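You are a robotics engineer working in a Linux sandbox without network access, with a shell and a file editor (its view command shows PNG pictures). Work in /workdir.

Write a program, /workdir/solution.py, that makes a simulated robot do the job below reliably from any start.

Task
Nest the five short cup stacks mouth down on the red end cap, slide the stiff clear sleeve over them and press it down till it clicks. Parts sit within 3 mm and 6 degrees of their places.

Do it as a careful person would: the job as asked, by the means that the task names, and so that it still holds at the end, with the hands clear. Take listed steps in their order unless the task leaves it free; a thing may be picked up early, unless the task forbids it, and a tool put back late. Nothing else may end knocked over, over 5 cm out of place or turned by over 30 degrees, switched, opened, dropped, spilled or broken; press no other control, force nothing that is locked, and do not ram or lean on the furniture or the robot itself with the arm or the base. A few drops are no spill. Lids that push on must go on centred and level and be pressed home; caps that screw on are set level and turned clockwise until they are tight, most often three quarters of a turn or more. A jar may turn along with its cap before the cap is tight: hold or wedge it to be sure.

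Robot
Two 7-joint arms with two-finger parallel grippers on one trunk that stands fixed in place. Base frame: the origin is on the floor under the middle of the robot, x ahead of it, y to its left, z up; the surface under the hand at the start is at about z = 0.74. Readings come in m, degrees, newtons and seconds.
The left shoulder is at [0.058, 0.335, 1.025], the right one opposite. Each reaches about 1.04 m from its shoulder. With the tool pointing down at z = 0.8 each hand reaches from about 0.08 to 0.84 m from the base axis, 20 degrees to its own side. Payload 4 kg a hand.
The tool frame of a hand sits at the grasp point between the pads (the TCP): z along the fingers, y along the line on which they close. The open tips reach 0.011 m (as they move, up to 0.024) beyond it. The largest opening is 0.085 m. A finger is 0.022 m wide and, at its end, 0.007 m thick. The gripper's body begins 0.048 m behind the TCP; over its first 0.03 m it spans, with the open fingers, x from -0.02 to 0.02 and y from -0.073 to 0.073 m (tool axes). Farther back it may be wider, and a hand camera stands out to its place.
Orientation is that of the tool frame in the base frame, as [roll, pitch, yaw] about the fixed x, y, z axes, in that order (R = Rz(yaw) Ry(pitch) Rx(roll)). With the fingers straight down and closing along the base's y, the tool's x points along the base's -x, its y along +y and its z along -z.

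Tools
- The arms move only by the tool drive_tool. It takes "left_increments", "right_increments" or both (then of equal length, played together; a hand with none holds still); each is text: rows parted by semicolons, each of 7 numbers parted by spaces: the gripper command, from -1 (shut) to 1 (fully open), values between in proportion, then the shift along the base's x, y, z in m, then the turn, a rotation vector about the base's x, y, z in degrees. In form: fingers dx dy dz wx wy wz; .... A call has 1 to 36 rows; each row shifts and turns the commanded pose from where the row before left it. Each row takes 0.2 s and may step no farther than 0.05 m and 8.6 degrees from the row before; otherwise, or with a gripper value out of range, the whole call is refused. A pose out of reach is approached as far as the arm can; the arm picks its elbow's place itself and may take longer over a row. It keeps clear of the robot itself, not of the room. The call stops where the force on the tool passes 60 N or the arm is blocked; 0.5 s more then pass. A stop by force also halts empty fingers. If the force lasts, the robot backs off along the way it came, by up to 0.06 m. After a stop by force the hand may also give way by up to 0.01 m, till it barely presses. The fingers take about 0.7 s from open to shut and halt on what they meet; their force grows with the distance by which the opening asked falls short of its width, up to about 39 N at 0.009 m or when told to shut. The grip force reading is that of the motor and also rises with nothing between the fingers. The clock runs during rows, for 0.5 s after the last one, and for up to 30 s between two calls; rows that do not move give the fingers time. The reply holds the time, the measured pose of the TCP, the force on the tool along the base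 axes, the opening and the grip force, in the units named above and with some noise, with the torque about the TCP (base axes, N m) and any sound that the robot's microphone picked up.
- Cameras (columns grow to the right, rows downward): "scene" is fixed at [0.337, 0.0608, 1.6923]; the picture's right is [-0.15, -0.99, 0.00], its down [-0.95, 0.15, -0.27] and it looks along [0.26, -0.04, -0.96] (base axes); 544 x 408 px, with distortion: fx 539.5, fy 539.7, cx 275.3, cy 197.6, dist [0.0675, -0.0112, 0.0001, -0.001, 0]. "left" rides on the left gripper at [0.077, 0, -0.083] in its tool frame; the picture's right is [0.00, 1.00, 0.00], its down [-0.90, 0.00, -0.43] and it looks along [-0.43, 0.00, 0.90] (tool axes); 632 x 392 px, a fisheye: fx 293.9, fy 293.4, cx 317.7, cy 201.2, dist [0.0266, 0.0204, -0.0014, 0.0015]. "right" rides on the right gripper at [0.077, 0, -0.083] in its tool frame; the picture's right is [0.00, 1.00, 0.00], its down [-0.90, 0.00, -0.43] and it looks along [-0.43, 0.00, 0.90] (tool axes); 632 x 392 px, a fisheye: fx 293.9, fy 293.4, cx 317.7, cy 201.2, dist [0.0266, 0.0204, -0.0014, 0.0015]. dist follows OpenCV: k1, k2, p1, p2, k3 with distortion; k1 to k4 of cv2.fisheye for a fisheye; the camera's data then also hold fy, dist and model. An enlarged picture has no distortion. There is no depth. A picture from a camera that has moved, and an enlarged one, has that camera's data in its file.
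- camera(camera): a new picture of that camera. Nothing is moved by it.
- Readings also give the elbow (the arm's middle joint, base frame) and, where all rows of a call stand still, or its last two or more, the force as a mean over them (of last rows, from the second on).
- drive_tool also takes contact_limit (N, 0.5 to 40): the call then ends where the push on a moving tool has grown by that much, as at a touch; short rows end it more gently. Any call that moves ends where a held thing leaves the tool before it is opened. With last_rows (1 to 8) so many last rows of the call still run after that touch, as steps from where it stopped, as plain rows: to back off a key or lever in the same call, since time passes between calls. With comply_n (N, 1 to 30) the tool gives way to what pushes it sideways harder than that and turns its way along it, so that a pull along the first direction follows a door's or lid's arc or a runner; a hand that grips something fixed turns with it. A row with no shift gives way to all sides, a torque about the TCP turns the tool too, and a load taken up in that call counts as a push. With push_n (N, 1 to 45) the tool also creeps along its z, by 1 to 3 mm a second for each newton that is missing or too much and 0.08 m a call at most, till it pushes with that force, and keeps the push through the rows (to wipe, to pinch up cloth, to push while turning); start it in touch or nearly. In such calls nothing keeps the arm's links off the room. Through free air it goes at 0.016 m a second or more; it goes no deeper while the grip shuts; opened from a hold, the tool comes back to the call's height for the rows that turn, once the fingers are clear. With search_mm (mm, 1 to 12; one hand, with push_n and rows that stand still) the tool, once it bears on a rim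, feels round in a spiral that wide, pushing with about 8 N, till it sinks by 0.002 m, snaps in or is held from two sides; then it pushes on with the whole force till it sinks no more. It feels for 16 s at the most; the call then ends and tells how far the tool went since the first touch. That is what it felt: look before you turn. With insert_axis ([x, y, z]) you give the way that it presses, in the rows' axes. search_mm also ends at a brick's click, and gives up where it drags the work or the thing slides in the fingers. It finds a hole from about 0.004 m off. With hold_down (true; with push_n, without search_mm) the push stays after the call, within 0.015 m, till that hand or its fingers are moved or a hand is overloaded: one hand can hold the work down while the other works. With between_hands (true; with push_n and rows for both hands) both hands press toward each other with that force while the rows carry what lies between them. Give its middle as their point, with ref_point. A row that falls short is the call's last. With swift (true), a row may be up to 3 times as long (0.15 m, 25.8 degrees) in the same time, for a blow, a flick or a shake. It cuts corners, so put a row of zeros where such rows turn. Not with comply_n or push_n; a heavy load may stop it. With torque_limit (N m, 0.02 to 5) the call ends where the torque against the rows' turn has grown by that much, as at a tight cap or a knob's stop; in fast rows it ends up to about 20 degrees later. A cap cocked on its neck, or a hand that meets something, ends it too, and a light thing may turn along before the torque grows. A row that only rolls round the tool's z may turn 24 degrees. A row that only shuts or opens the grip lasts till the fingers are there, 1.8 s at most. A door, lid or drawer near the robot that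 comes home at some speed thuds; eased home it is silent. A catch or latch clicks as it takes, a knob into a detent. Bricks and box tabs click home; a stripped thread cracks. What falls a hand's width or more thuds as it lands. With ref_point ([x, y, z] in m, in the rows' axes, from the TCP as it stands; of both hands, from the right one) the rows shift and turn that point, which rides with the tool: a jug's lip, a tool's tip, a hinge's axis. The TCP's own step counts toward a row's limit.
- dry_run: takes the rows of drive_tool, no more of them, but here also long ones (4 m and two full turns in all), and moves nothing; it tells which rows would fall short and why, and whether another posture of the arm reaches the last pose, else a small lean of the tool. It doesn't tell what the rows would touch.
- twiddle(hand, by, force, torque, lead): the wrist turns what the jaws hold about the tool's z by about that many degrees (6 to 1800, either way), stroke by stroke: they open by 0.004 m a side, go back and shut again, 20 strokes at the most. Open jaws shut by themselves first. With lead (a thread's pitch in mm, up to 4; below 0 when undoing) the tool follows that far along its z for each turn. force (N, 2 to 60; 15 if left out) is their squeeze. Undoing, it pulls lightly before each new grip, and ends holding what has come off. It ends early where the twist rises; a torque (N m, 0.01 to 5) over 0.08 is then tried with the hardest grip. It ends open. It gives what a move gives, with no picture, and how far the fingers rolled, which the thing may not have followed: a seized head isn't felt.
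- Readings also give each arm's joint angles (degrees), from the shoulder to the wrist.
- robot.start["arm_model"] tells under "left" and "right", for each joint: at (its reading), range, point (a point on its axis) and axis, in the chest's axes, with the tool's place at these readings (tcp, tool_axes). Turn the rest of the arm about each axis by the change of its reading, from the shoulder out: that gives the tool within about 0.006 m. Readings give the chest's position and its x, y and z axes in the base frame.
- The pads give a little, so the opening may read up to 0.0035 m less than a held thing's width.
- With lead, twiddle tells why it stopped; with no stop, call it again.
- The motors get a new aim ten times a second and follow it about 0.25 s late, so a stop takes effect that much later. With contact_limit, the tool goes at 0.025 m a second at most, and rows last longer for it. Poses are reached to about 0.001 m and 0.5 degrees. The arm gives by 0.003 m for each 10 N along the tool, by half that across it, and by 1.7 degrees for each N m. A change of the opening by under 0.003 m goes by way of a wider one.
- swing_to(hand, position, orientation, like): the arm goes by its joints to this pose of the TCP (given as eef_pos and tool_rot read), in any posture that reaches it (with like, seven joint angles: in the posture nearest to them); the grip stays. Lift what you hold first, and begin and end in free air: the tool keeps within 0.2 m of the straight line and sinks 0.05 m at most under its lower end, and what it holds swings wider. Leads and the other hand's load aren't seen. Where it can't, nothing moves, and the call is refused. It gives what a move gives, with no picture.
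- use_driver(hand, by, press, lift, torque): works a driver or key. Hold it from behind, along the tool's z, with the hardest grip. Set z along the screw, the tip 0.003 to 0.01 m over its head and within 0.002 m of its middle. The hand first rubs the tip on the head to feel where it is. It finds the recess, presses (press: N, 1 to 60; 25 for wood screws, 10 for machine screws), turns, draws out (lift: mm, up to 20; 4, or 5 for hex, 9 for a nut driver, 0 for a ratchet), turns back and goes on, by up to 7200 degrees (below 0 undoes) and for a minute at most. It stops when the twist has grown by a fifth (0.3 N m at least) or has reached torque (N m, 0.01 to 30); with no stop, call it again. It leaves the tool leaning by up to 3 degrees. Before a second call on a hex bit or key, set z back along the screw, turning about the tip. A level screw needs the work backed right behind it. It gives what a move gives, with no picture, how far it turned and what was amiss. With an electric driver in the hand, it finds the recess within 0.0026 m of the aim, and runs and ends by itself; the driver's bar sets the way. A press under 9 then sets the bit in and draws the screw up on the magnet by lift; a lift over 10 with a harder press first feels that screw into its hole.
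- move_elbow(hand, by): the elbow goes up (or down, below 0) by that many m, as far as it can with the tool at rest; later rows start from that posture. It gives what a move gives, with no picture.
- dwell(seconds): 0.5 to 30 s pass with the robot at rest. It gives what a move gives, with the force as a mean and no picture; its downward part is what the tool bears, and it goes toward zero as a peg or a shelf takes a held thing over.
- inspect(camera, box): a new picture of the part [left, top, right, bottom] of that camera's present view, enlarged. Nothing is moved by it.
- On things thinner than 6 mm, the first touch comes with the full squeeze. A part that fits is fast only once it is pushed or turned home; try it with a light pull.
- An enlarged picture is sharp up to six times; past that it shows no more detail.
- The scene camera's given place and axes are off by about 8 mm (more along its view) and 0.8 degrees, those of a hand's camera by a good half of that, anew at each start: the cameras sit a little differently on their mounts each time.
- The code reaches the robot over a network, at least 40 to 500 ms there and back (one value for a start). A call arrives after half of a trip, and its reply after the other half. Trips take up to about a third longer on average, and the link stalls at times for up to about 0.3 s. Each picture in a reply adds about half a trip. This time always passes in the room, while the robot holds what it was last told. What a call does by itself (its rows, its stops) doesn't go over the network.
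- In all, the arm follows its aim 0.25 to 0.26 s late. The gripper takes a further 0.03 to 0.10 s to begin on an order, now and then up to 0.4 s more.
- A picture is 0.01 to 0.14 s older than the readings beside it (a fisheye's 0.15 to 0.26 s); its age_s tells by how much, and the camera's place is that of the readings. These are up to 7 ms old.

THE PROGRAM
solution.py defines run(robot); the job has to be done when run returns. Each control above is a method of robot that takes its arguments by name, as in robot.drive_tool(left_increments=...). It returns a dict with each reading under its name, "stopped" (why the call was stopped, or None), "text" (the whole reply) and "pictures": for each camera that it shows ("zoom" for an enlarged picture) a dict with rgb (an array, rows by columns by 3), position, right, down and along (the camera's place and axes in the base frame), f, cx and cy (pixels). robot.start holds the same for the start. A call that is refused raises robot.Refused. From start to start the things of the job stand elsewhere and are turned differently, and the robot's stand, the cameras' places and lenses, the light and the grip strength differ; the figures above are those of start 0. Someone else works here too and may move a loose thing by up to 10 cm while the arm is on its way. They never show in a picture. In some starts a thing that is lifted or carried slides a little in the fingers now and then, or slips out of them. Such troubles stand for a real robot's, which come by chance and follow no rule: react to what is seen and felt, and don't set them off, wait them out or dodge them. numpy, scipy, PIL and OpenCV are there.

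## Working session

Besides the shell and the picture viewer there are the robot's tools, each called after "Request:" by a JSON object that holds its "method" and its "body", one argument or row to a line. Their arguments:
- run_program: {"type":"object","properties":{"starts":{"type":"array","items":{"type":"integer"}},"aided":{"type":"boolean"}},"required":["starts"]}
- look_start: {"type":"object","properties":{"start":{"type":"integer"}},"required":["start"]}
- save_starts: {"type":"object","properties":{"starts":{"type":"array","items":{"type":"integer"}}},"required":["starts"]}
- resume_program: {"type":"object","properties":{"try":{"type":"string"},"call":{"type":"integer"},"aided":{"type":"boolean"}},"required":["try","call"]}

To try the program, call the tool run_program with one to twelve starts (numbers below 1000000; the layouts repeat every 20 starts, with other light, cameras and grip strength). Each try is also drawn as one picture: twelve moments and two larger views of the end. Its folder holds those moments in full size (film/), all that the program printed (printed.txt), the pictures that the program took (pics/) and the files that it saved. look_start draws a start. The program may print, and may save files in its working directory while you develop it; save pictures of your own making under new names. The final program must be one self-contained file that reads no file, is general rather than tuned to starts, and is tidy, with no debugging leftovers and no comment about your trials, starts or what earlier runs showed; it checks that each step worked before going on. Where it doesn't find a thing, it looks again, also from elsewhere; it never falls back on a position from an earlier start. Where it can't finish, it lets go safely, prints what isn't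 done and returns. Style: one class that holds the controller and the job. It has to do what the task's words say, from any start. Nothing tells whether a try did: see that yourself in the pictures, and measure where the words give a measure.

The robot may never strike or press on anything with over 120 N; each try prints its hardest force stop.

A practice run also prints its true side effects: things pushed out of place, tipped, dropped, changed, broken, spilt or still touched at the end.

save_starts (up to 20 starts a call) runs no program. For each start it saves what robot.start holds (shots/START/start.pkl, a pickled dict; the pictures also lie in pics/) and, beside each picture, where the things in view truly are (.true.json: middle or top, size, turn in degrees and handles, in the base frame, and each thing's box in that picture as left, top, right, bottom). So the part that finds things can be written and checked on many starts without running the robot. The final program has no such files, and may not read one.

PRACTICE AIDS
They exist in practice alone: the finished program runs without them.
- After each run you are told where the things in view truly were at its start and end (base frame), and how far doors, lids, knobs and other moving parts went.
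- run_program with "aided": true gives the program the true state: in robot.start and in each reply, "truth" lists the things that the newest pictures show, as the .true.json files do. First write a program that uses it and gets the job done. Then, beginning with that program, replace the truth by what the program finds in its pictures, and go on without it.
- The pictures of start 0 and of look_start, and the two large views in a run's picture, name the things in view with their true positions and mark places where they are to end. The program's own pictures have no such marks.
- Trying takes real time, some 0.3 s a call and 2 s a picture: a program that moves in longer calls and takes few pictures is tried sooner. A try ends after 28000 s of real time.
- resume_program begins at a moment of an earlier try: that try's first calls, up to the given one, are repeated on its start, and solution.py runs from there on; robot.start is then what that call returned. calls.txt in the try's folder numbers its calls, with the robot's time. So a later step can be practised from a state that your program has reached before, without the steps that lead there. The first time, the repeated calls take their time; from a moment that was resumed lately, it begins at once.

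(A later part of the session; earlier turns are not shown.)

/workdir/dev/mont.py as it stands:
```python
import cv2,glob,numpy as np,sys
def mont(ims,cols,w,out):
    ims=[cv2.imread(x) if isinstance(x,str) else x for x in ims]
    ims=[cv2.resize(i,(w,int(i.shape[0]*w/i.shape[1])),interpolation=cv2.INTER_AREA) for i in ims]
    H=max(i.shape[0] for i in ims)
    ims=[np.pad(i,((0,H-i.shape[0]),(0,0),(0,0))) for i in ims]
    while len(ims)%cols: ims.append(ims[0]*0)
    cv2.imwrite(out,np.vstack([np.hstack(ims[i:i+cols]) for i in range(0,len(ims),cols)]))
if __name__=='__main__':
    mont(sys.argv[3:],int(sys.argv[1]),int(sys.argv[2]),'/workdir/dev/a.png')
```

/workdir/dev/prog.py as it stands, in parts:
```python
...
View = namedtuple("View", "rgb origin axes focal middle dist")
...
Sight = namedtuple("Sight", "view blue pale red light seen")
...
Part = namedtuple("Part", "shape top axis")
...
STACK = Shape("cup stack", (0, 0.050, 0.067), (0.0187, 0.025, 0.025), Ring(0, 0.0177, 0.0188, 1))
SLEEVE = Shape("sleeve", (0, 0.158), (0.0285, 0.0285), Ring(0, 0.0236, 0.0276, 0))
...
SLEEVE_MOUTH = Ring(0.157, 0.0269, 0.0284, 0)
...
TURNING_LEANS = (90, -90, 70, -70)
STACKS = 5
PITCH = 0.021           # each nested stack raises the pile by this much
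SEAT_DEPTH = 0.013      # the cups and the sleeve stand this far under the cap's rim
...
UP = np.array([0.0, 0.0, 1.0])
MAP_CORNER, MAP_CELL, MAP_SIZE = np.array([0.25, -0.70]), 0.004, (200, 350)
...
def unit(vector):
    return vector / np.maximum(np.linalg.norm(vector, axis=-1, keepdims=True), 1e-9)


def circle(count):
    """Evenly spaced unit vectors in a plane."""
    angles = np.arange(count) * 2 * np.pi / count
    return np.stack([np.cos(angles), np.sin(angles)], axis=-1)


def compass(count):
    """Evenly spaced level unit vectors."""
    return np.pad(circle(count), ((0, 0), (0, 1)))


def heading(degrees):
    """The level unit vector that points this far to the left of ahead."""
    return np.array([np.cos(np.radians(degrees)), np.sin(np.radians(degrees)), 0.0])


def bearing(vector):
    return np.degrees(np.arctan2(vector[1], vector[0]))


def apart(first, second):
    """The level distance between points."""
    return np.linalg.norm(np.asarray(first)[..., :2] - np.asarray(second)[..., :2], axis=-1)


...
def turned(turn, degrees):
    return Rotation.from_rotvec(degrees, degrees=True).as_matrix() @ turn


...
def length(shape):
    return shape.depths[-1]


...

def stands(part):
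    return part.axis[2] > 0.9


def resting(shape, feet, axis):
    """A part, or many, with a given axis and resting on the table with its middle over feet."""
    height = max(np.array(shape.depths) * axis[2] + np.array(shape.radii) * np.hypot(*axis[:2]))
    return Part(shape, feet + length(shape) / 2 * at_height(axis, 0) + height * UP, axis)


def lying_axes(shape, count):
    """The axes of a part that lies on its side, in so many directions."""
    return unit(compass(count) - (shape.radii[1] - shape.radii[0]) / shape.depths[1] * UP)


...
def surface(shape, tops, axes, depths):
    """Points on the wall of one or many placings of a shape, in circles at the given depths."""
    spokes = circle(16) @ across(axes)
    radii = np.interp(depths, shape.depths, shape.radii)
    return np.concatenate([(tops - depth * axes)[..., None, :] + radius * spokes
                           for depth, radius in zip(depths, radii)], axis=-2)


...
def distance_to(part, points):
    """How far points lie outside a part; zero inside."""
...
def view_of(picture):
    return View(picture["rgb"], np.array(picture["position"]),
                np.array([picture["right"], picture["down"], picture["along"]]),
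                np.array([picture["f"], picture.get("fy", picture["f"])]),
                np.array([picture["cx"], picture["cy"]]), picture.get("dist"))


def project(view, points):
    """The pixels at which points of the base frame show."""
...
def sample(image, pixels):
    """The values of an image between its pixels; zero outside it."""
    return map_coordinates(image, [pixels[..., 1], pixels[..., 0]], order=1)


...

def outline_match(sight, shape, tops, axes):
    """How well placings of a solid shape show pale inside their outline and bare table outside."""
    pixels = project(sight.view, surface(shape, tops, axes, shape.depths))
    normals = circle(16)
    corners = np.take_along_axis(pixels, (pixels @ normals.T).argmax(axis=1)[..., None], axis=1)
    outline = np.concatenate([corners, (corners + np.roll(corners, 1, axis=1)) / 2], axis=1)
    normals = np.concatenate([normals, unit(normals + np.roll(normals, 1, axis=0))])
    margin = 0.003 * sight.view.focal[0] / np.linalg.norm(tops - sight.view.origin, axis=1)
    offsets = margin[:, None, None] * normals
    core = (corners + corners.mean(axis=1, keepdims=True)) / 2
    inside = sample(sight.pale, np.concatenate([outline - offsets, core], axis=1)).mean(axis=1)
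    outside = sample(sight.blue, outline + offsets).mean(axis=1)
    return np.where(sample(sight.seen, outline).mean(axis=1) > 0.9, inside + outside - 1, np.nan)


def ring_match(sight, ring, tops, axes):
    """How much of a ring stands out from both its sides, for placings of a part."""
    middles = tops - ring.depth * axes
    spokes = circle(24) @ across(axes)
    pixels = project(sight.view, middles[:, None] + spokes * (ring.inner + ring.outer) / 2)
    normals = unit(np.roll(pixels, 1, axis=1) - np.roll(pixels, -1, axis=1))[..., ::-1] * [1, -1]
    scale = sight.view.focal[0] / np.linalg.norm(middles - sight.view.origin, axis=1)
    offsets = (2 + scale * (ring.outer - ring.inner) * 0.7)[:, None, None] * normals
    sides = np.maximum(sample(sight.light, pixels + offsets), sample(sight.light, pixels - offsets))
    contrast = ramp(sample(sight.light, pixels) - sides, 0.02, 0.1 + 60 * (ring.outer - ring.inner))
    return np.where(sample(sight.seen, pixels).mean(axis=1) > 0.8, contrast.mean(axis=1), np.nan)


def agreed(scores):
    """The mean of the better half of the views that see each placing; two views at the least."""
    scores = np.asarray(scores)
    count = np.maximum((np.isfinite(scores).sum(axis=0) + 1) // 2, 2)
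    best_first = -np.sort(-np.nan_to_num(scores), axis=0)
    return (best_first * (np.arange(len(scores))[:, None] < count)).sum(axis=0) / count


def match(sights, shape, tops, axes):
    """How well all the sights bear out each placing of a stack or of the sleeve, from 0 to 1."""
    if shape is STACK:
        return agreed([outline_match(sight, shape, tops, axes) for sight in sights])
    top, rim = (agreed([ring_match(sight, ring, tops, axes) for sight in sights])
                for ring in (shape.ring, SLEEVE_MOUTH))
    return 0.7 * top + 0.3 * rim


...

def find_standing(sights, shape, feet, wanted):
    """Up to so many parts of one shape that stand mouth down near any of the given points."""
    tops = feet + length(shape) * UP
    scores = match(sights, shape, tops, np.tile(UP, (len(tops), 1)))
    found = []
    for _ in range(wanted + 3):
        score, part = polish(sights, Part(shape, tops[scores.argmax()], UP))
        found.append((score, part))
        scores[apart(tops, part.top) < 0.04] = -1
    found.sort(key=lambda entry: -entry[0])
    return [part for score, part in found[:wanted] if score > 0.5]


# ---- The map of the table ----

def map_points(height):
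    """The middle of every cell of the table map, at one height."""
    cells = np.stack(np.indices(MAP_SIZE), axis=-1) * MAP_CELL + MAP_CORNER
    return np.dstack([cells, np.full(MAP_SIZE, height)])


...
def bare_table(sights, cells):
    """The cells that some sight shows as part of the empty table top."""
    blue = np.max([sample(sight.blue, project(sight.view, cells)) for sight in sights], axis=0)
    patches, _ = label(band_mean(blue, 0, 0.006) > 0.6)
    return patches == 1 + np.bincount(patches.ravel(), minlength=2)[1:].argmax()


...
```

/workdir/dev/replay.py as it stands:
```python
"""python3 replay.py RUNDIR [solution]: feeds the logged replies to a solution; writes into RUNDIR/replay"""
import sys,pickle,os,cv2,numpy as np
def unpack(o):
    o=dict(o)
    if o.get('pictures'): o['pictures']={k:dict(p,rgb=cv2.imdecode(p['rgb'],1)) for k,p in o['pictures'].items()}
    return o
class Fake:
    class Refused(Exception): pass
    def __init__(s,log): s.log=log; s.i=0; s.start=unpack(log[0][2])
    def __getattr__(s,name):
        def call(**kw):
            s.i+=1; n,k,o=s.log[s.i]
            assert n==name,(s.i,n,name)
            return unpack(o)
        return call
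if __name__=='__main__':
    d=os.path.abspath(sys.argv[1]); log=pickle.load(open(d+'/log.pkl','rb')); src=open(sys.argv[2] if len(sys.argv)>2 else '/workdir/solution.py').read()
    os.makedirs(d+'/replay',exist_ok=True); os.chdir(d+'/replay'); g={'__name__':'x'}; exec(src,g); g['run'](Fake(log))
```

View /workdir/dev/a.png

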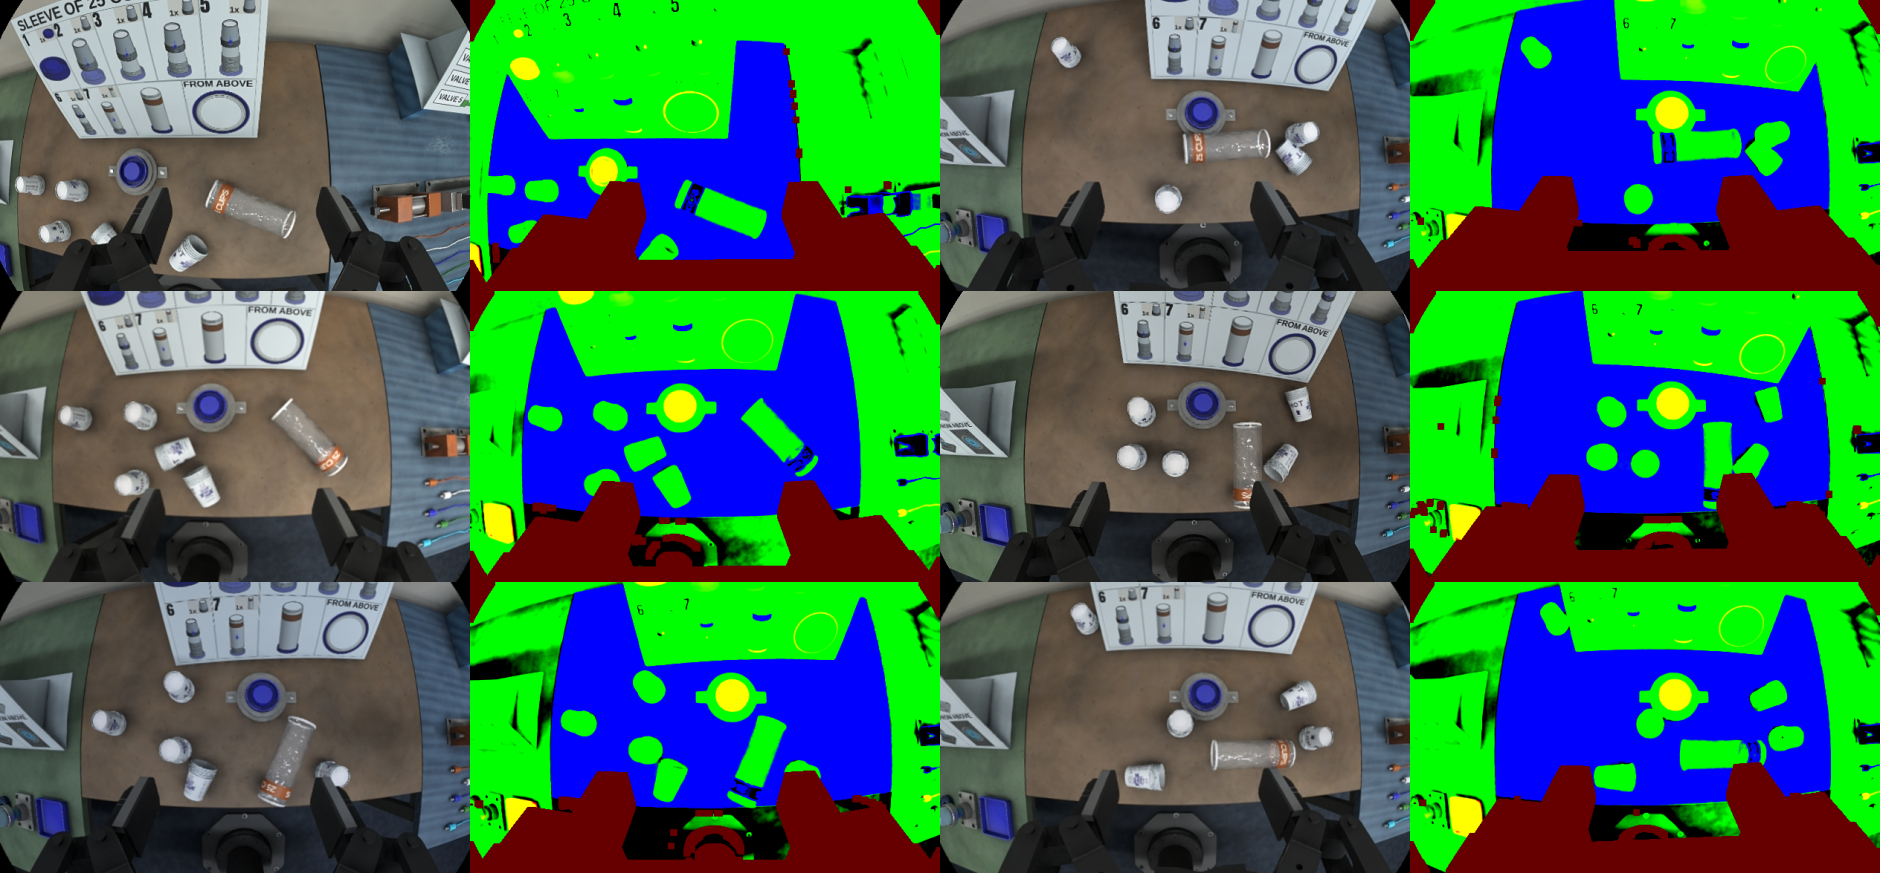

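```bash
cd /workdir/dev; python3 - <<'E'
s=open('prog.py').read()
def rep(a,b,n=1):
    global s
    assert s.count(a)==n,(s.count(a),a)
    s=s.replace(a,b)
def block(start,end,new):
    global s
    i=s.index(start); j=s.index(end,i)
    s=s[:i]+new+s[j:]
rep('''def stands(part):''','''def middle_of(part):
    return part.top - length(part.shape) / 2 * part.axis


def stands(part):''')
rep('''STACKS = 5
''','''LABEL_DEPTHS = (0.018, 0.024, 0.030)
STACKS = 5
''')
block('def match(sights','# ---- The map of the table','''def label_match(sight, tops, axes):
    """How well a coloured band shows where lying placings of the sleeve would have their label."""
    middles = np.stack([tops - depth * axes for depth in LABEL_DEPTHS])
    pixels = project(sight.view, middles)
    return np.where(sample(sight.seen, pixels).min(axis=0) > 0.9,
                    1 - sample(sight.pale, pixels).mean(axis=0), np.nan)


def match(sights, shape, tops, axes):
    """How well the sights bear out placings of a part that all stand or all lie, from 0 to 1."""
    if shape is SLEEVE and abs(axes[0, 2]) > 0.5:
        top, rim = (agreed([ring_match(sight, ring, tops, axes) for sight in sights])
                    for ring in (shape.ring, SLEEVE_MOUTH))
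        return 0.7 * top + 0.3 * rim
    outline = agreed([outline_match(sight, shape, tops, axes) for sight in sights])
    if shape is SLEEVE:
        return outline * (0.7 + 0.3 * agreed([label_match(sight, tops, axes) for sight in sights]))
    return outline


def polish(sights, part):
    """Shift and turn a part on the table until it matches best. Gives the match and the part."""
    shape, half = part.shape, length(part.shape) / 2
    shifts = np.array(list(product(range(-2, 3), range(-2, 3), [0])))
    for step in (0.003, 0.0015, 0.0007):
        turns = [0] if abs(part.axis[2]) > 0.9 else np.degrees(step / half) * np.arange(-2, 3)
        axes = [turned(part.axis, turn * UP) for turn in turns]
        axes = np.repeat(axes + [axis * [-1, -1, 1] for axis in axes], len(shifts), axis=0)
        tops = middle_of(part) + step * np.tile(shifts, (2 * len(turns), 1)) + half * axes
        scores = match(sights, shape, tops, axes)
        part = Part(shape, tops[scores.argmax()], axes[scores.argmax()])
    return scores.max(), part


def best_placings(sights, shape, feet, axes, count):
    """The best few placings, each with its match, among some axes over some points of the table."""
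    tops = np.array([resting(shape, feet, axis).top for axis in axes])
    scores = np.array([match(sights, shape, row, np.tile(axis, (len(feet), 1)))
                       for row, axis in zip(tops, axes)])
    for _ in range(count):
        way, place = np.unravel_index(scores.argmax(), scores.shape)
        yield polish(sights, Part(shape, tops[way, place], axes[way]))
        scores[:, apart(feet, feet[place]) < 0.04] = -1


def find_parts(sights, shape, feet, wanted):
    """Up to so many parts of one shape that stand or lie near any of the given points."""
    coarse = feet[(np.rint((feet[:, :2] - MAP_CORNER) / MAP_CELL) % 2 == 0).all(axis=1)]
    pale = agreed([sample(sight.pale, project(sight.view, coarse + shape.radii[-1] * UP))
                   for sight in sights]) > 0.8
    found = []
    for places, axes in ((feet, [UP]), (feet, [-UP]), (coarse[pale], lying_axes(shape, 16))):
        if len(places) and wanted:
            found += best_placings(sights, shape, places, axes, wanted + 3)
    parts = []
    for score, part in sorted(found, key=lambda entry: -entry[0]):
        if score > 0.5 and all(distance_to(other, middle_of(part)) > 0.01 for other in parts):
            parts.append(part)
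    return parts[:wanted]


''')
rep('find_standing(','find_parts(',2)
open('prog.py','w').write(s)
E
cat > t8.py <<'E'
import pickle,time,sys
from prog import *
import prog
np.set_printoptions(precision=2,suppress=True,linewidth=200)
S=pickle.load(open('/tmp/surv.pkl','rb'))
C=[]
po=prog.polish
def pp(s,p):
    r=po(s,p); C.append(r); return r
prog.polish=pp
kind=lambda p:'S' if p.axis[2]>.9 else 'I' if p.axis[2]<-.9 else 'L'
for n,c,si,cap,T in S[int(sys.argv[1]):int(sys.argv[2])]:
    sights=[Sight(View(*s[0]),*s[1:]) for s in si]
    T=[t for t in T if apart(t['centre'],cap)>0.03 and t['centre'][2]>0.7]
    cells=map_points(cap[2]-0.025); t=time.time(); C.clear()
    bare=bare_table(sights,cells); near=(distance_transform_edt(~bare)*MAP_CELL<0.045)&(apart(cells,cap)>0.05)
    parts=find_parts(sights,STACK,cells[near&~bare],sum('five' in t['name'] for t in T))+find_parts(sights,SLEEVE,cells[near],1)
    print(n,c,'%.1fs'%(time.time()-t),len(parts),'of',len(T)); used=set()
    for t in T:
        sh=STACK if 'five' in t['name'] else SLEEVE
        cs=[(s,p) for s,p in C if p.shape is sh and apart(middle_of(p),t['centre'])<0.035]; used|={id(p) for s,p in cs}
        got=[p for p in parts if p.shape is sh and apart(middle_of(p),t['centre'])<0.035]
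        print('  ',t['name'][:4],t['tilt'],' '.join(f'{kind(p)}{s:.2f}' for s,p in sorted(cs,key=lambda e:-e[0])),'|',[(kind(p),round(apart(middle_of(p),t['centre'])*1e3),round(bearing(p.axis))) for p in got])
    print('   false',' '.join(f'{p.shape.name[0]}{kind(p)}{s:.2f}' for s,p in sorted(C,key=lambda e:-e[0]) if id(p) not in used)[:70])
E
python3 t8.py 0 6 > /tmp/o1 & python3 t8.py 6 12 > /tmp/o2; wait; cat /tmp/o1 /tmp/o2; grep -h tipped ../runs/011_start8/trace.txt ../runs/012_start{13,16,2,3,5}/trace.txt | sed 's/.*->//; s/grip.*//'
```

```text
011_start8 119 18.7s 6 of 6
   five 0 S0.97 L0.80 I0.74 | [('S', 2, 0)]
   five 0 S0.97 L0.74 I0.74 | [('S', 3, 0)]
   five 0 S0.95 I0.76 L0.69 | [('S', 3, 0)]
   five 98 L0.90 S0.53 I0.44 | [('L', 2, -130)]
   five 98 L0.85 S0.61 I0.40 | [('L', 2, 130)]
   stif 90 L0.86 I0.14 S0.14 | [('L', 2, 67)]
   false cL0.53 cL0.53 cL0.50 sL0.49 cI0.49 cS0.45 sL0.40 cS0.36 cS0.35 cI0.35 
012_start11 117 18.0s 5 of 5
   five 0 S0.89 I0.80 L0.61 | [('S', 1, 0)]
   five 99 L0.80 S0.47 I0.38 | [('L', 2, 46)]
   five 0 S0.87 I0.70 L0.66 | [('S', 1, 0)]
   five 0 S0.67 I0.57 L0.51 | [('S', 1, 0)]
   stif 90 L0.89 I0.17 | [('L', 1, 94)]
   false cL0.58 cL0.49 cI0.48 cL0.47 sL0.46 cS0.45 sL0.44 sL0.41 cS0.37 cS0.37 
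012_start13 116 25.5s 6 of 6
   five 0 S0.89 I0.68 L0.67 | [('S', 2, 0)]
   five 0 S0.90 L0.72 I0.69 | [('S', 2, 0)]
   five 0 S0.94 I0.76 L0.69 | [('S', 2, 0)]
   five 99 L0.92 S0.57 I0.50 | [('L', 2, -66)]
   five 99 L0.90 S0.56 I0.47 | [('L', 0, -149)]
   stif 90 L0.90 | [('L', 2, -136)]
   false sL0.63 cL0.58 cL0.52 cL0.51 cS0.48 cI0.47 cI0.44 cS0.43 sL0.41 cS0.39 
012_start16 117 35.3s 6 of 6
   five 0 S0.93 I0.64 L0.55 | [('S', 0, 0)]
   five 99 L0.98 S0.50 I0.49 | [('L', 1, -161)]
   five 0 S0.97 I0.78 L0.73 | [('S', 2, 0)]
   five 99 L0.96 S0.55 I0.43 | [('L', 1, -46)]
   five 0 S0.86 I0.68 L0.59 | [('S', 2, 0)]
   stif 90 L0.92 | [('L', 1, 179)]
   false cL0.66 cL0.65 sL0.60 cL0.53 cI0.50 cS0.48 sL0.47 sL0.43 cI0.42 cS0.40 
012_start2 98 23.3s 6 of 6
   five 0 S0.80 I0.67 L0.56 | [('S', 1, 0)]
   five 0 S0.91 L0.73 I0.73 | [('S', 1, 0)]
   five 0 S0.93 I0.73 L0.69 | [('S', 1, 0)]
   five 99 L0.76 S0.44 I0.38 | [('L', 0, 155)]
   five 0 S0.91 I0.76 L0.64 | [('S', 2, 0)]
   stif 90 L0.74 | [('L', 2, 159)]
   false cL0.63 cL0.57 sL0.57 sL0.49 sL0.47 cL0.47 cS0.46 cI0.43 cS0.43 cI0.40 
012_start3 118 17.7s 6 of 6
   five 99 L0.90 S0.65 I0.55 | [('L', 1, 91)]
   five 99 L0.92 S0.54 I0.51 | [('L', 2, 115)]
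   five 0 S0.76 I0.70 L0.63 | [('S', 3, 0)]
   five 0 L0.61 S0.57 I0.55 | []
   five 0 S0.79 I0.66 L0.62 | [('S', 2, 0)]
   stif 90 L0.43 | []
   false sL0.64 cL0.62 cL0.53 cL0.49 cI0.48 cS0.46 cI0.43 cS0.43 sL0.38 sL0.38 
012_start5 120 18.9s 6 of 6
   five 0 S0.91 L0.68 I0.65 | [('S', 1, 0)]
   five 99 L0.90 S0.56 I0.49 | [('L', 1, -155)]
   five 98 L0.94 S0.55 S0.53 I0.52 | [('L', 1, 69)]
   five 0 S0.95 I0.73 L0.66 | [('S', 1, 0)]
   five 0 S0.72 I0.70 L0.58 | [('S', 0, 0)]
   stif 90 L0.93 | [('L', 1, 136)]
   false cL0.53 cL0.51 sL0.50 cS0.48 cI0.45 cL0.44 cS0.39 sL0.38 sL0.37 cI0.34 
009_start107 119 17.8s 4 of 4
   five 0 S0.75 L0.69 I0.66 | [('S', 2, 0)]
   five 98 L0.71 S0.52 I0.46 | [('L', 8, 68)]
   five 0 S0.88 L0.62 I0.60 | [('S', 2, 0)]
   stif 0 S0.96 I0.46 | [('S', 1, 0)]
   false cL0.45 sL0.42 cL0.41 cL0.38 cS0.37 cS0.36 cI0.34 cI0.33 sL0.32 cS0.32 
008_start100 40 24.4s 6 of 6
   five 0 S0.87 I0.64 L0.61 | [('S', 2, 0)]
   five 0 S0.89 I0.65 L0.65 | [('S', 2, 0)]
   five 0 S0.93 I0.71 L0.63 | [('S', 2, 0)]
   five 0 S0.85 I0.68 L0.68 | [('S', 2, 0)]
   five 0 I0.84 S0.79 L0.58 | [('I', 6, 0)]
   stif 0 S0.85 I0.35 L0.35 | [('S', 2, 0)]
   false cL0.50 cL0.43 cL0.42 cI0.41 sL0.38 cS0.38 sL0.37 cS0.37 cI0.35 sL0.34 
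008_start111 40 36.5s 6 of 6
   five 0 I0.80 S0.77 L0.62 | [('I', 6, 0)]
   five 0 S0.92 I0.74 L0.69 | [('S', 3, 0)]
   five 0 S0.84 L0.71 I0.70 | [('S', 3, 0)]
   five 0 S0.76 L0.67 I0.65 | [('S', 3, 0)]
   five 0 S0.88 I0.59 L0.58 | [('S', 2, 0)]
   stif 0 S0.83 I0.33 | [('S', 2, 0)]
   false cL0.49 sL0.43 cL0.42 sL0.40 sL0.38 cS0.38 cL0.37 cS0.36 cI0.34 cI0.34 
009_start102 39 23.2s 6 of 6
   five 0 S0.90 I0.70 L0.65 | [('S', 2, 0)]
   five 0 S0.91 I0.72 L0.71 | [('S', 1, 0)]
   five 0 S0.90 I0.64 L0.58 | [('S', 2, 0)]
   five 0 S0.80 I0.71 L0.64 | [('S', 1, 0)]
   five 0 S0.90 I0.77 L0.68 | [('S', 2, 0)]
   stif 0 S0.94 I0.41 | [('S', 1, 0)]
   false sL0.49 cL0.48 cL0.43 sL0.40 cS0.38 cL0.38 cS0.37 cI0.35 sL0.34 cI0.34 
009_start103 40 16.7s 6 of 6
   five 0 S0.88 I0.73 L0.69 | [('S', 3, 0)]
   five 0 S0.80 I0.69 L0.63 | [('S', 3, 0)]
   five 0 S0.88 I0.70 L0.63 | [('S', 2, 0)]
   five 0 L0.65 S0.59 I0.58 | [('L', 8, -151)]
   five 0 S0.78 I0.63 L0.63 | [('S', 1, 0)]
   stif 0 S0.93 I0.39 L0.30 | [('S', 1, 0)]
   false cL0.47 cL0.43 cS0.41 cI0.36 sL0.35 cL0.34 cS0.34 sL0.32 cI0.32 cI0.31 
 [ 673.5 -228.9  767.5] [3.8 9.2 0. ] 
 [ 535.3 -158.2  757.6] [-7.   7.  -1.3] 
 [554.4 -41.3 757.6] [-7.  -7.  -1.3] 
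 [ 552.3 -360.7  767.8] [-7.1 -7.1  0. ] 
 [593.7 -80.7 757.9] [ 3.8 -9.2 -1.3] 
 [ 489.3 -127.3  757.9] [-9.2 -3.8 -1.3] 
 [469.3 -53.5 767.3] [-10.   0.   0.] 
 [ 639.  -178.   757.4] [-9.2 -3.8 -1.3] 
 [ 575.6 -150.6  757.4] [ 7.  -7.  -1.3] 
 [473.2 -24.5 767.3] [-9.2  3.8  0. ] 
 [477.3 115.8 757.3] [-9.2  3.8 -1.3] 
 [ 548.4 -231.8  767.8] [ -0. -10.   0.] 
 [508.   86.1 757.9] [ 0.   9.9 -1.3] 
 [ 657.  -233.9  757.9] [-3.8  9.2 -1.3] 
 [ 552.1 -199.5  767.2] [-7.1  7.1  0. ] 
 [539.8 -80.8 757.2] [ 3.8  9.2 -1.3] 
 [517.7  10.3 757.2] [-9.2 -3.8 -1.3] 
```

```bash
cd /workdir/dev; python3 - <<'E'
s=open('prog.py').read()
def rep(a,b,n=1):
    global s
    assert s.count(a)==n,(s.count(a),a)
    s=s.replace(a,b)
def block(start,end,new):
    global s
    i=s.index(start); j=s.index(end,i)
    s=s[:i]+new+s[j:]
block('def outline_match(','def ring_match(','''def outline_match(sight, shape, tops, axes):
    """How well placings of a solid shape show pale inside their outline and bare table outside.

    Also gives how much of their inside shows bare table, which no other thing could account for.
    """
    pixels = project(sight.view, surface(shape, tops, axes, shape.depths))
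    normals = circle(16)
    corners = np.take_along_axis(pixels, (pixels @ normals.T).argmax(axis=1)[..., None], axis=1)
    outline = np.concatenate([corners, (corners + np.roll(corners, 1, axis=1)) / 2], axis=1)
    normals = np.concatenate([normals, unit(normals + np.roll(normals, 1, axis=0))])
    margin = 0.0025 * sight.view.focal[0] / np.linalg.norm(tops - sight.view.origin, axis=1)
    offsets = margin[:, None, None] * normals
    core = (corners + corners.mean(axis=1, keepdims=True)) / 2
    within = np.concatenate([outline - offsets, core], axis=1)
    fit = sample(sight.pale, within).mean(axis=1) + sample(sight.blue, outline + offsets).mean(axis=1)
    seen = sample(sight.seen, outline).mean(axis=1)
    return np.where(seen > 0.7, fit - seen, np.nan), sample(sight.blue, within).mean(axis=1)


''')
rep('''    outline = agreed([outline_match(sight, shape, tops, axes) for sight in sights])
''','''    fits, holes = zip(*(outline_match(sight, shape, tops, axes) for sight in sights))
    outline = agreed(fits) - STRICT * np.mean(holes, axis=0)
''')
rep('STACKS = 5\n','STACKS = 5\nSTRICT = 3\n')
block('def polish(','def best_placings(','''def polish(sights, part):
    """Shift, turn and reverse a part until it matches best. Gives the match and the part."""
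    shape, half = part.shape, length(part.shape) / 2
    shifts = np.array(list(product(range(-2, 3), range(-2, 3), [0])))
    for step in (0.003, 0.0015, 0.0007):
        if abs(part.axis[2]) > 0.9:
            axes = [UP, -UP]
        else:
            turns = np.degrees(step / half) * np.arange(-2, 3)
            axes = [turned(part.axis, turn * UP) for turn in (*turns, *turns + 180)]
        middles = middle_of(part) + step * np.tile(shifts, (len(axes), 1))
        axes = np.repeat(axes, len(shifts), axis=0)
        scores = match(sights, shape, middles + half * axes, axes) + 0.1 * (axes[:, 2] > 0.9) - 0.1
        best = scores.argmax()
        part = Part(shape, middles[best] + half * axes[best], axes[best])
    return scores.max(), part


''')
rep("((feet, [UP]), (feet, [-UP]), (coarse[pale]","((feet, [UP]), (coarse[pale]")
rep("score > 0.5 and","score > 0.35 and")
open('prog.py','w').write(s)
E
python3 t8.py 0 6 > /tmp/o1 & python3 t8.py 6 12 > /tmp/o2; wait; cat /tmp/o1 /tmp/o2
```

```text
011_start8 119 13.6s 5 of 6
   five 0 S0.89 | [('S', 2, 0)]
   five 0 S0.83 | [('S', 3, 0)]
   five 0 S0.86 | [('S', 3, 0)]
   five 98 L0.72 | [('L', 2, -130)]
   five 98 L0.69 | [('L', 3, 131)]
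   stif 90 S0.14 | []
   false cL0.32 cL0.32 cS0.28 cS0.21 cS0.21 cS0.20 cS0.19 cL0.19 cL0.18 cL0.17 
012_start11 117 13.5s 4 of 5
   five 0 S0.79 | [('S', 1, 0)]
   five 99 L0.57 | [('L', 2, 46)]
   five 0 S0.80 | [('S', 1, 0)]
   five 0 S0.59 | [('S', 2, 0)]
   stif 90  | []
   false cL0.41 cL0.31 cS0.30 cS0.29 cL0.27 cS0.23 cS0.22 cL0.20 sI0.17 sS0.15 
012_start13 116 14.5s 5 of 6
   five 0 S0.79 | [('S', 2, 0)]
   five 0 S0.78 | [('S', 2, 0)]
   five 0 S0.84 | [('S', 2, 0)]
   five 99 L0.72 S0.26 | [('L', 1, -70)]
   five 99 L0.72 | [('L', 2, -150)]
   stif 90  | []
   false cL0.46 cS0.29 cL0.24 cS0.24 cL0.24 cS0.24 cL0.23 cS0.22 cL0.17 cL0.17 
012_start16 117 13.8s 5 of 6
   five 0 S0.79 | [('S', 0, 0)]
   five 99 L0.75 | [('L', 1, -163)]
   five 0 S0.92 | [('S', 2, 0)]
   five 99 L0.77 | [('L', 1, -46)]
   five 0 S0.75 | [('S', 2, 0)]
   stif 90  | []
   false cL0.29 cS0.29 cL0.28 cL0.24 cS0.23 cS0.21 cS0.20 cL0.18 cL0.18 cS0.18 
012_start2 98 13.7s 6 of 6
   five 0 S0.69 | [('S', 3, 0)]
   five 0 S0.80 | [('S', 1, 0)]
   five 0 S0.84 | [('S', 2, 0)]
   five 99 L0.55 | [('L', 1, 156)]
   five 0 S0.81 | [('S', 2, 0)]
   stif 90 L0.36 | [('L', 2, 158)]
   false cL0.35 cL0.30 cL0.27 cS0.27 cL0.26 cS0.22 cS0.21 cS0.19 cL0.18 cL0.17 
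012_start3 118 14.3s 5 of 6
   five 99 L0.70 S0.51 | [('L', 1, 89)]
   five 99 L0.74 | [('L', 3, 111)]
   five 0 S0.63 | [('S', 2, 0)]
   five 0 S0.49 | [('S', 4, 0)]
   five 0 S0.59 | [('S', 2, 0)]
   stif 90  | []
   false cL0.45 cS0.39 cS0.29 cL0.29 cL0.25 cS0.22 cS0.21 cL0.19 cL0.19 cL0.18 
012_start5 120 14.1s 5 of 6
   five 0 S0.74 | [('S', 1, 0)]
   five 99 L0.65 | [('L', 1, -152)]
   five 98 L0.75 S0.25 | [('L', 1, 68)]
   five 0 S0.86 | [('S', 2, 0)]
   five 0 S0.53 | [('S', 3, 0)]
   stif 90  | []
   false cS0.30 cL0.28 cL0.27 cL0.25 cS0.22 cS0.22 cS0.21 cL0.21 cL0.19 sS0.16 
009_start107 119 13.2s 4 of 4
   five 0 S0.60 | [('S', 3, 0)]
   five 98 L0.55 | [('L', 3, 53)]
   five 0 S0.73 | [('S', 2, 0)]
   stif 0 S0.96 | [('S', 1, 0)]
   false cL0.30 cS0.28 cL0.27 cL0.20 cS0.19 cS0.19 cS0.18 cL0.16 sS0.15 sL0.14 
008_start100 40 13.3s 6 of 6
   five 0 S0.68 | [('S', 2, 0)]
   five 0 S0.62 | [('S', 2, 0)]
   five 0 S0.70 | [('S', 2, 0)]
   five 0 S0.56 | [('S', 2, 0)]
   five 0 S0.60 | [('S', 2, 0)]
   stif 0 S0.85 | [('S', 2, 0)]
   false cS0.28 cS0.23 cL0.23 cL0.21 cL0.20 cS0.19 sS0.17 sS0.17 cL0.16 cL0.16 
008_start111 40 14.0s 6 of 6
   five 0 S0.79 | [('S', 2, 0)]
   five 0 S0.84 | [('S', 3, 0)]
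   five 0 S0.73 | [('S', 3, 0)]
   five 0 S0.61 | [('S', 3, 0)]
   five 0 S0.75 | [('S', 2, 0)]
   stif 0 S0.83 | [('S', 2, 0)]
   false cL0.29 cL0.29 cS0.28 cL0.26 cS0.24 cS0.23 cL0.17 cL0.16 cL0.16 cL0.16 
009_start102 39 14.0s 6 of 6
   five 0 S0.77 | [('S', 2, 0)]
   five 0 S0.77 | [('S', 2, 0)]
   five 0 S0.75 | [('S', 2, 0)]
   five 0 S0.62 | [('S', 1, 0)]
   five 0 S0.80 | [('S', 2, 0)]
   stif 0 S0.94 | [('S', 1, 0)]
   false cL0.31 cL0.29 cS0.28 cL0.25 cS0.22 cS0.21 sS0.17 cL0.17 cL0.17 cL0.16 
009_start103 40 13.9s 6 of 6
   five 0 S0.75 | [('S', 3, 0)]
   five 0 S0.66 | [('S', 3, 0)]
   five 0 S0.75 | [('S', 2, 0)]
   five 0 S0.52 | [('S', 4, 0)]
   five 0 S0.61 | [('S', 1, 0)]
   stif 0 S0.93 | [('S', 1, 0)]
   false cS0.28 cL0.25 cS0.25 cS0.23 cL0.22 cL0.18 sS0.16 cL0.16 cL0.15 sS0.15 
```

```bash
cd /workdir/dev; cat > t9.py <<'E'
import pickle,sys
from prog import *
from mont import mont
S=pickle.load(open('/tmp/surv.pkl','rb'))
ims=[]
def crop(s,part,k=6,h=38):
    c=project(s.view,middle_of(part)).astype(int)
    im=np.dstack([s.view.rgb[...,2],s.view.rgb[...,1],s.view.rgb[...,0]]).astype(float); im[...,0]=np.minimum(255,im[...,0]+120*s.blue); im[...,2]*=0.5+0.5*s.seen
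    im=np.pad(im,((100,100),(100,100),(0,0))); x,y=np.clip(c,-50,[680,440])+100
    cr=cv2.resize(im[y-h:y+h,x-h:x+h].astype(np.uint8),None,fx=k,fy=k,interpolation=0)
    p=(project(s.view,surface(*part,part.shape.depths))-[x-100-h,y-100-h]+0.5)*k
    cv2.polylines(cr,[cv2.convexHull(p.astype(np.int32))],True,(0,0,255),1); return cr
for idx,j in ((8,4),(11,3)):
    n,c,si,cap,T=S[idx]; sights=[Sight(View(*s[0]),*s[1:]) for s in si]
    t=[t for t in T if 'five' in t['name']][j]; part=Part(STACK,np.array([*t['centre'][:2],0.807]),UP)
    ims+=[crop(s,part) for s in sights]
n,c,si,cap,T=S[5]; sights=[Sight(View(*s[0]),*s[1:]) for s in si]
ax=heading(-90); ims+=[crop(s,Part(SLEEVE,np.array([.552,-.155,.7685])+0.079*ax,ax),3,76) for s in sights]
mont(ims,6,310,'a.png')
E
python3 t9.py
```

```text
(no output)
```

View /workdir/dev/a.png

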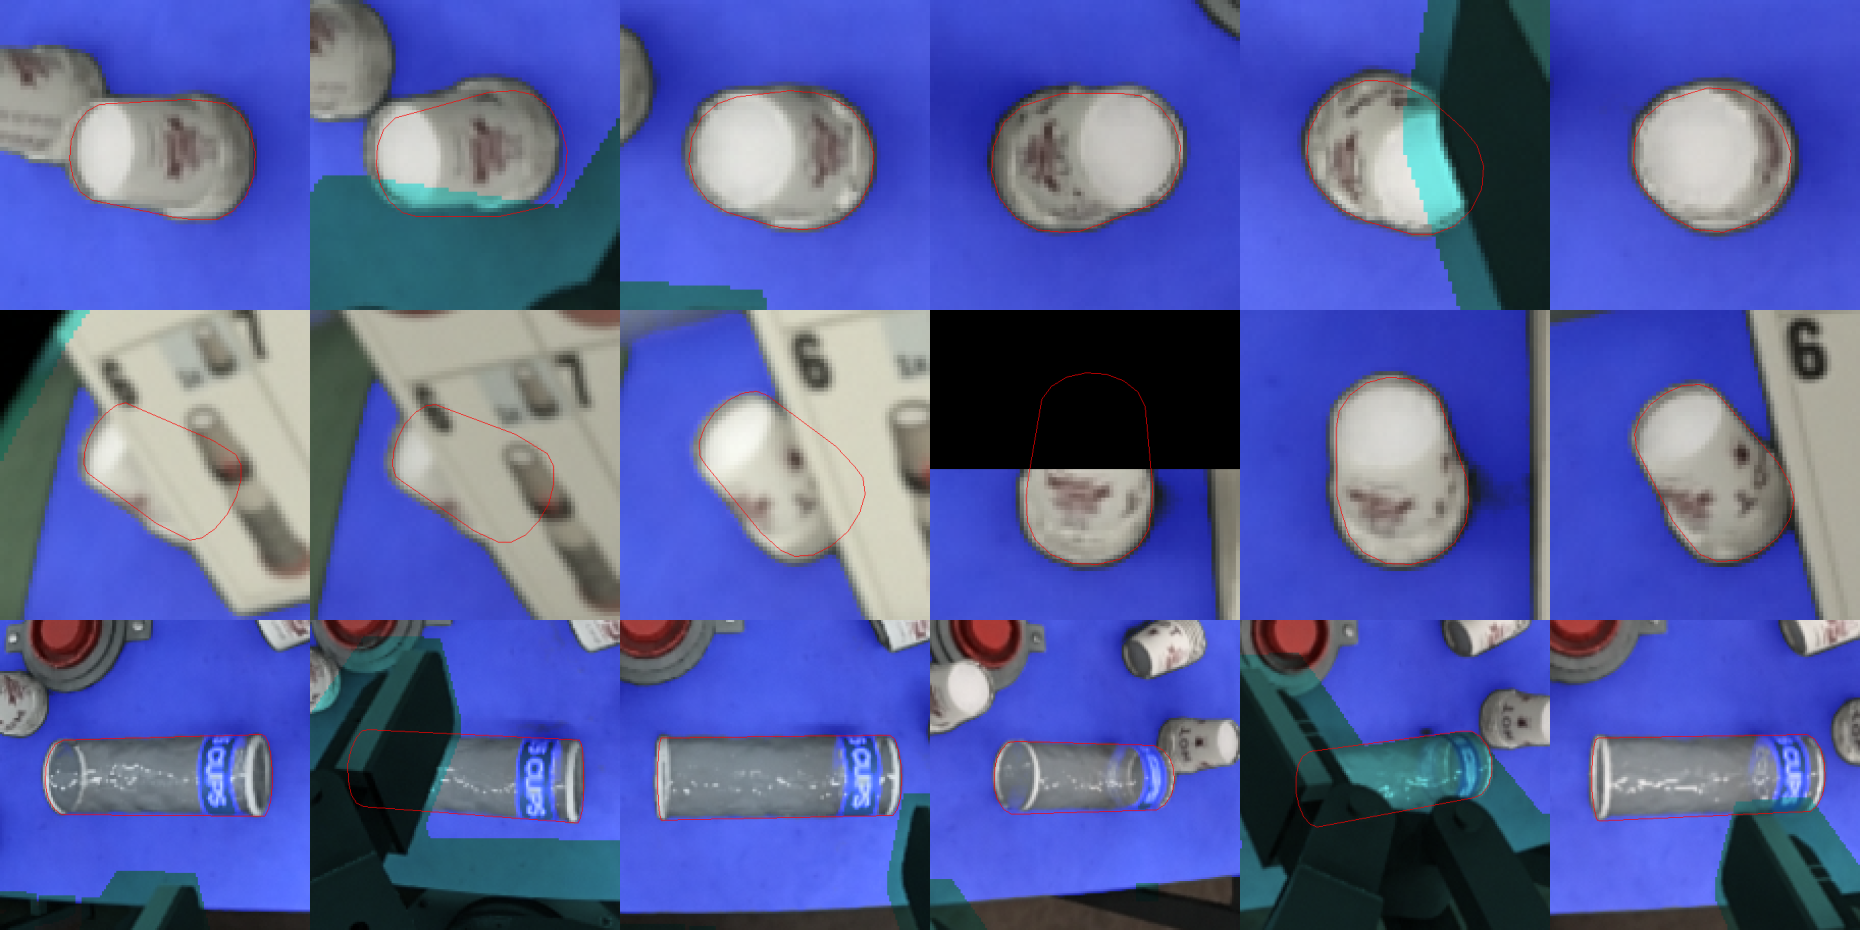

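```bash
cd /workdir/dev; python3 - <<'E'
s=open('prog.py').read()
def rep(a,b,n=1):
    global s
    assert s.count(a)==n,(s.count(a),a)
    s=s.replace(a,b)
def block(start,end,new):
    global s
    i=s.index(start); j=s.index(end,i)
    s=s[:i]+new+s[j:]
rep('def outline_match(sight, shape, tops, axes):','def outline_match(sight, shape, tops, axes, slack):')
rep('''    margin = 0.0025 * sight.view.focal[0]''','''    outline += BLUR * normals
    margin = slack * sight.view.focal[0]''')
rep('def match(sights, shape, tops, axes):','def match(sights, shape, tops, axes, slack):')
rep('outline_match(sight, shape, tops, axes) for','outline_match(sight, shape, tops, axes, slack) for')
rep('''    outline = agreed(fits) - STRICT * np.mean(holes, axis=0)
    if shape is SLEEVE:
        return outline * (0.7 + 0.3 * agreed([label_match(sight, tops, axes) for sight in sights]))
    return outline
''','''    if shape is SLEEVE:
        labels = agreed([label_match(sight, tops, axes) for sight in sights])
        return agreed(fits) * (0.5 + 0.5 * labels)
    return agreed(fits) - STRICT * np.mean(holes, axis=0)
''')
rep('STRICT = 3\n','STRICT = 3\nBLUR = 0.8\nFINE = 0.003\n')
rep('for step in (0.003, 0.0015, 0.0007):','for step, slack in ((0.004, 0.006), (0.002, 0.004), (0.0008, FINE)):')
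rep('middles + half * axes, axes) + 0.1 * (axes[:, 2] > 0.9) - 0.1','middles + half * axes, axes, slack) - 0.05 * (axes[:, 2] < 0.9)')
rep('np.tile(axis, (len(feet), 1)))','np.tile(axis, (len(feet), 1)), 0.007)')
open('prog.py','w').write(s)
E
sed -i 's/^kind=/for a in sys.argv[3:]: setattr(prog,a.split("=")[0],float(a.split("=")[1]))\nkind=/' t8.py
python3 t8.py 0 6 > /tmp/o1 & python3 t8.py 6 12 > /tmp/o2; wait; cat /tmp/o1 /tmp/o2 | sed 's/five //; s/[()'"'"',]//g' | awk '/^0/{printf "\n%s", $0; next}{printf " ; %s", $0}' | tr -s ' '
```

```text
011_start8 119 21.4s 6 of 6 ; 0 S0.96 | [S 3 0] ; 0 S0.91 | [S 3 0] ; 0 S0.98 | [S 4 0] ; 98 L0.91 S0.13 | [L 2 -130] ; 98 L0.73 S0.19 | [L 2 134] ; stif 90 L0.78 S0.14 | [L 2 68] ; false sL0.40 cL0.38 sL0.36 cL0.31 cL0.31 sL0.28 cS0.28 cS0.23 cL0.23 cL0.22 
012_start11 117 13.4s 5 of 5 ; 0 S0.99 | [S 1 0] ; 99 L0.74 | [L 2 45] ; 0 S0.94 | [S 3 0] ; 0 S0.75 | [S 1 0] ; stif 90 L0.78 | [L 1 94] ; false cL0.54 sL0.38 sL0.38 cS0.36 sL0.35 cL0.32 cL0.31 cL0.27 cS0.27 cL0.27 
012_start13 116 14.2s 6 of 6 ; 0 S0.98 | [S 2 0] ; 0 S0.97 | [S 3 0] ; 0 S0.99 | [S 3 0] ; 99 L0.93 S0.33 | [L 2 -66] ; 99 L0.90 S0.12 | [L 1 -153] ; stif 90 L0.83 | [L 2 -135] ; false cL0.63 sL0.55 cL0.38 sL0.37 cL0.34 cL0.32 sL0.31 cL0.30 cL0.26 cS0.25 
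012_start16 117 14.3s 6 of 6 ; 0 S0.99 | [S 0 0] ; 99 L0.80 | [L 1 -162] ; 0 S0.99 | [S 2 0] ; 99 L0.88 S-0.09 | [L 1 -46] ; 0 S0.96 | [S 1 0] ; stif 90 L0.79 | [L 0 179] ; false cL0.54 sL0.49 sL0.42 cL0.41 sL0.36 cL0.36 cL0.35 cL0.32 cS0.25 cS0.24 
012_start2 98 14.7s 6 of 6 ; 0 S0.91 | [S 1 0] ; 0 S0.96 | [S 2 0] ; 0 S0.99 | [S 3 0] ; 99 L0.67 S-0.03 | [L 1 155] ; 0 S0.99 | [S 1 0] ; stif 90 L0.68 | [L 2 159] ; false cL0.50 sL0.45 cL0.40 cL0.37 sL0.35 cL0.35 cL0.31 cS0.27 sL0.27 cS0.25 
012_start3 118 15.1s 6 of 6 ; 99 L0.91 S0.51 | [L 1 91] ; 99 L0.91 S0.30 | [L 2 112] ; 0 S0.81 L0.31 | [S 2 0] ; 0 S0.76 L0.13 | [S 2 0] ; 0 S0.92 | [S 1 0] ; stif 90 L0.78 | [L 2 -91] ; false cL0.62 sL0.56 cS0.44 sL0.43 sL0.36 cL0.32 cL0.29 cL0.27 cS0.26 cS0.26 
012_start5 120 22.2s 6 of 6 ; 0 S0.98 | [S 1 0] ; 99 L0.86 S-0.04 | [L 1 -155] ; 98 L0.93 S0.24 | [L 1 68] ; 0 S1.00 | [S 1 0] ; 0 S0.83 | [S 1 0] ; stif 90 L0.84 | [L 0 135] ; false sL0.42 sL0.41 cL0.33 cL0.32 sL0.31 cL0.31 cL0.29 cS0.27 cL0.26 cS0.23 
009_start107 119 13.2s 4 of 4 ; 0 S0.85 | [S 2 0] ; 98 L0.68 S-0.01 | [L 3 50] ; 0 S0.96 | [S 2 0] ; stif 0 S0.96 | [S 1 0] ; false sL0.41 cL0.38 sL0.37 cL0.35 sL0.29 sL0.27 cL0.27 cS0.23 cL0.22 cL0.21 
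008_start100 40 13.8s 6 of 6 ; 0 S0.90 | [S 2 0] ; 0 S0.83 | [S 2 0] ; 0 S0.89 | [S 3 0] ; 0 S0.84 | [S 2 0] ; 0 S0.87 | [S 1 0] ; stif 0 S0.83 | [S 2 0] ; false sL0.33 sL0.32 cL0.32 cL0.32 sL0.31 cL0.29 cL0.28 cL0.28 cS0.26 sL0.25 
008_start111 40 14.3s 6 of 6 ; 0 S0.94 | [S 1 0] ; 0 S0.98 | [S 3 0] ; 0 S0.98 | [S 3 0] ; 0 S0.95 L-0.04 | [S 2 0] ; 0 S0.98 | [S 3 0] ; stif 0 S0.83 | [S 2 0] ; false sL0.43 sL0.37 sL0.34 cL0.33 cL0.33 cL0.31 cS0.29 cL0.28 sL0.27 cS0.26 
009_start102 39 14.5s 6 of 6 ; 0 S0.99 | [S 2 0] ; 0 S0.97 | [S 2 0] ; 0 S0.99 | [S 2 0] ; 0 S0.98 | [S 1 0] ; 0 S0.99 | [S 2 0] ; stif 0 S0.94 | [S 2 0] ; false cL0.35 sL0.32 cL0.32 sL0.31 sL0.31 cS0.29 cL0.27 cL0.27 sL0.26 cL0.26 
009_start103 40 14.1s 6 of 6 ; 0 S0.98 | [S 2 0] ; 0 S0.94 | [S 2 0] ; 0 S0.98 | [S 2 0] ; 0 S0.76 L0.20 | [S 1 0] ; 0 S0.92 | [S 1 0] ; stif 0 S0.93 | [S 0 0] ; false sL0.34 sL0.32 cL0.32 sL0.32 cL0.31 cS0.29 cL0.29 cL0.27 sL0.27 cS0.27 
```

```bash
cd /workdir/dev; cat > t10.py <<'E'
import pickle,re
from prog import *
from replay import unpack
from mont import mont
log=pickle.load(open('../runs/012_start5/log.pkl','rb')); R=pickle.load(open('../runs/012_start5/rings.pkl','rb'))
ims=[]
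for r in [r for r in R if r['name']=='end cap'][1:9]:
    v=view_of(unpack(log[r['n']][2])['pictures']['zoom']); im=v.rgb[...,::-1].copy(); c=r['m']
    for rad,z,col in ((0.046,-0.025,(0,255,0)),(0.046,-0.020,(0,255,255)),(0.038,-0.010,(255,0,255))):
        for p in project(v,c+compass(36)*rad+z*UP): cv2.circle(im,tuple(p.astype(int)),2,col,-1)
    ims.append(im)
mont(ims,4,470,'a.png')
E
python3 t10.py
```

```text
(no output)
```

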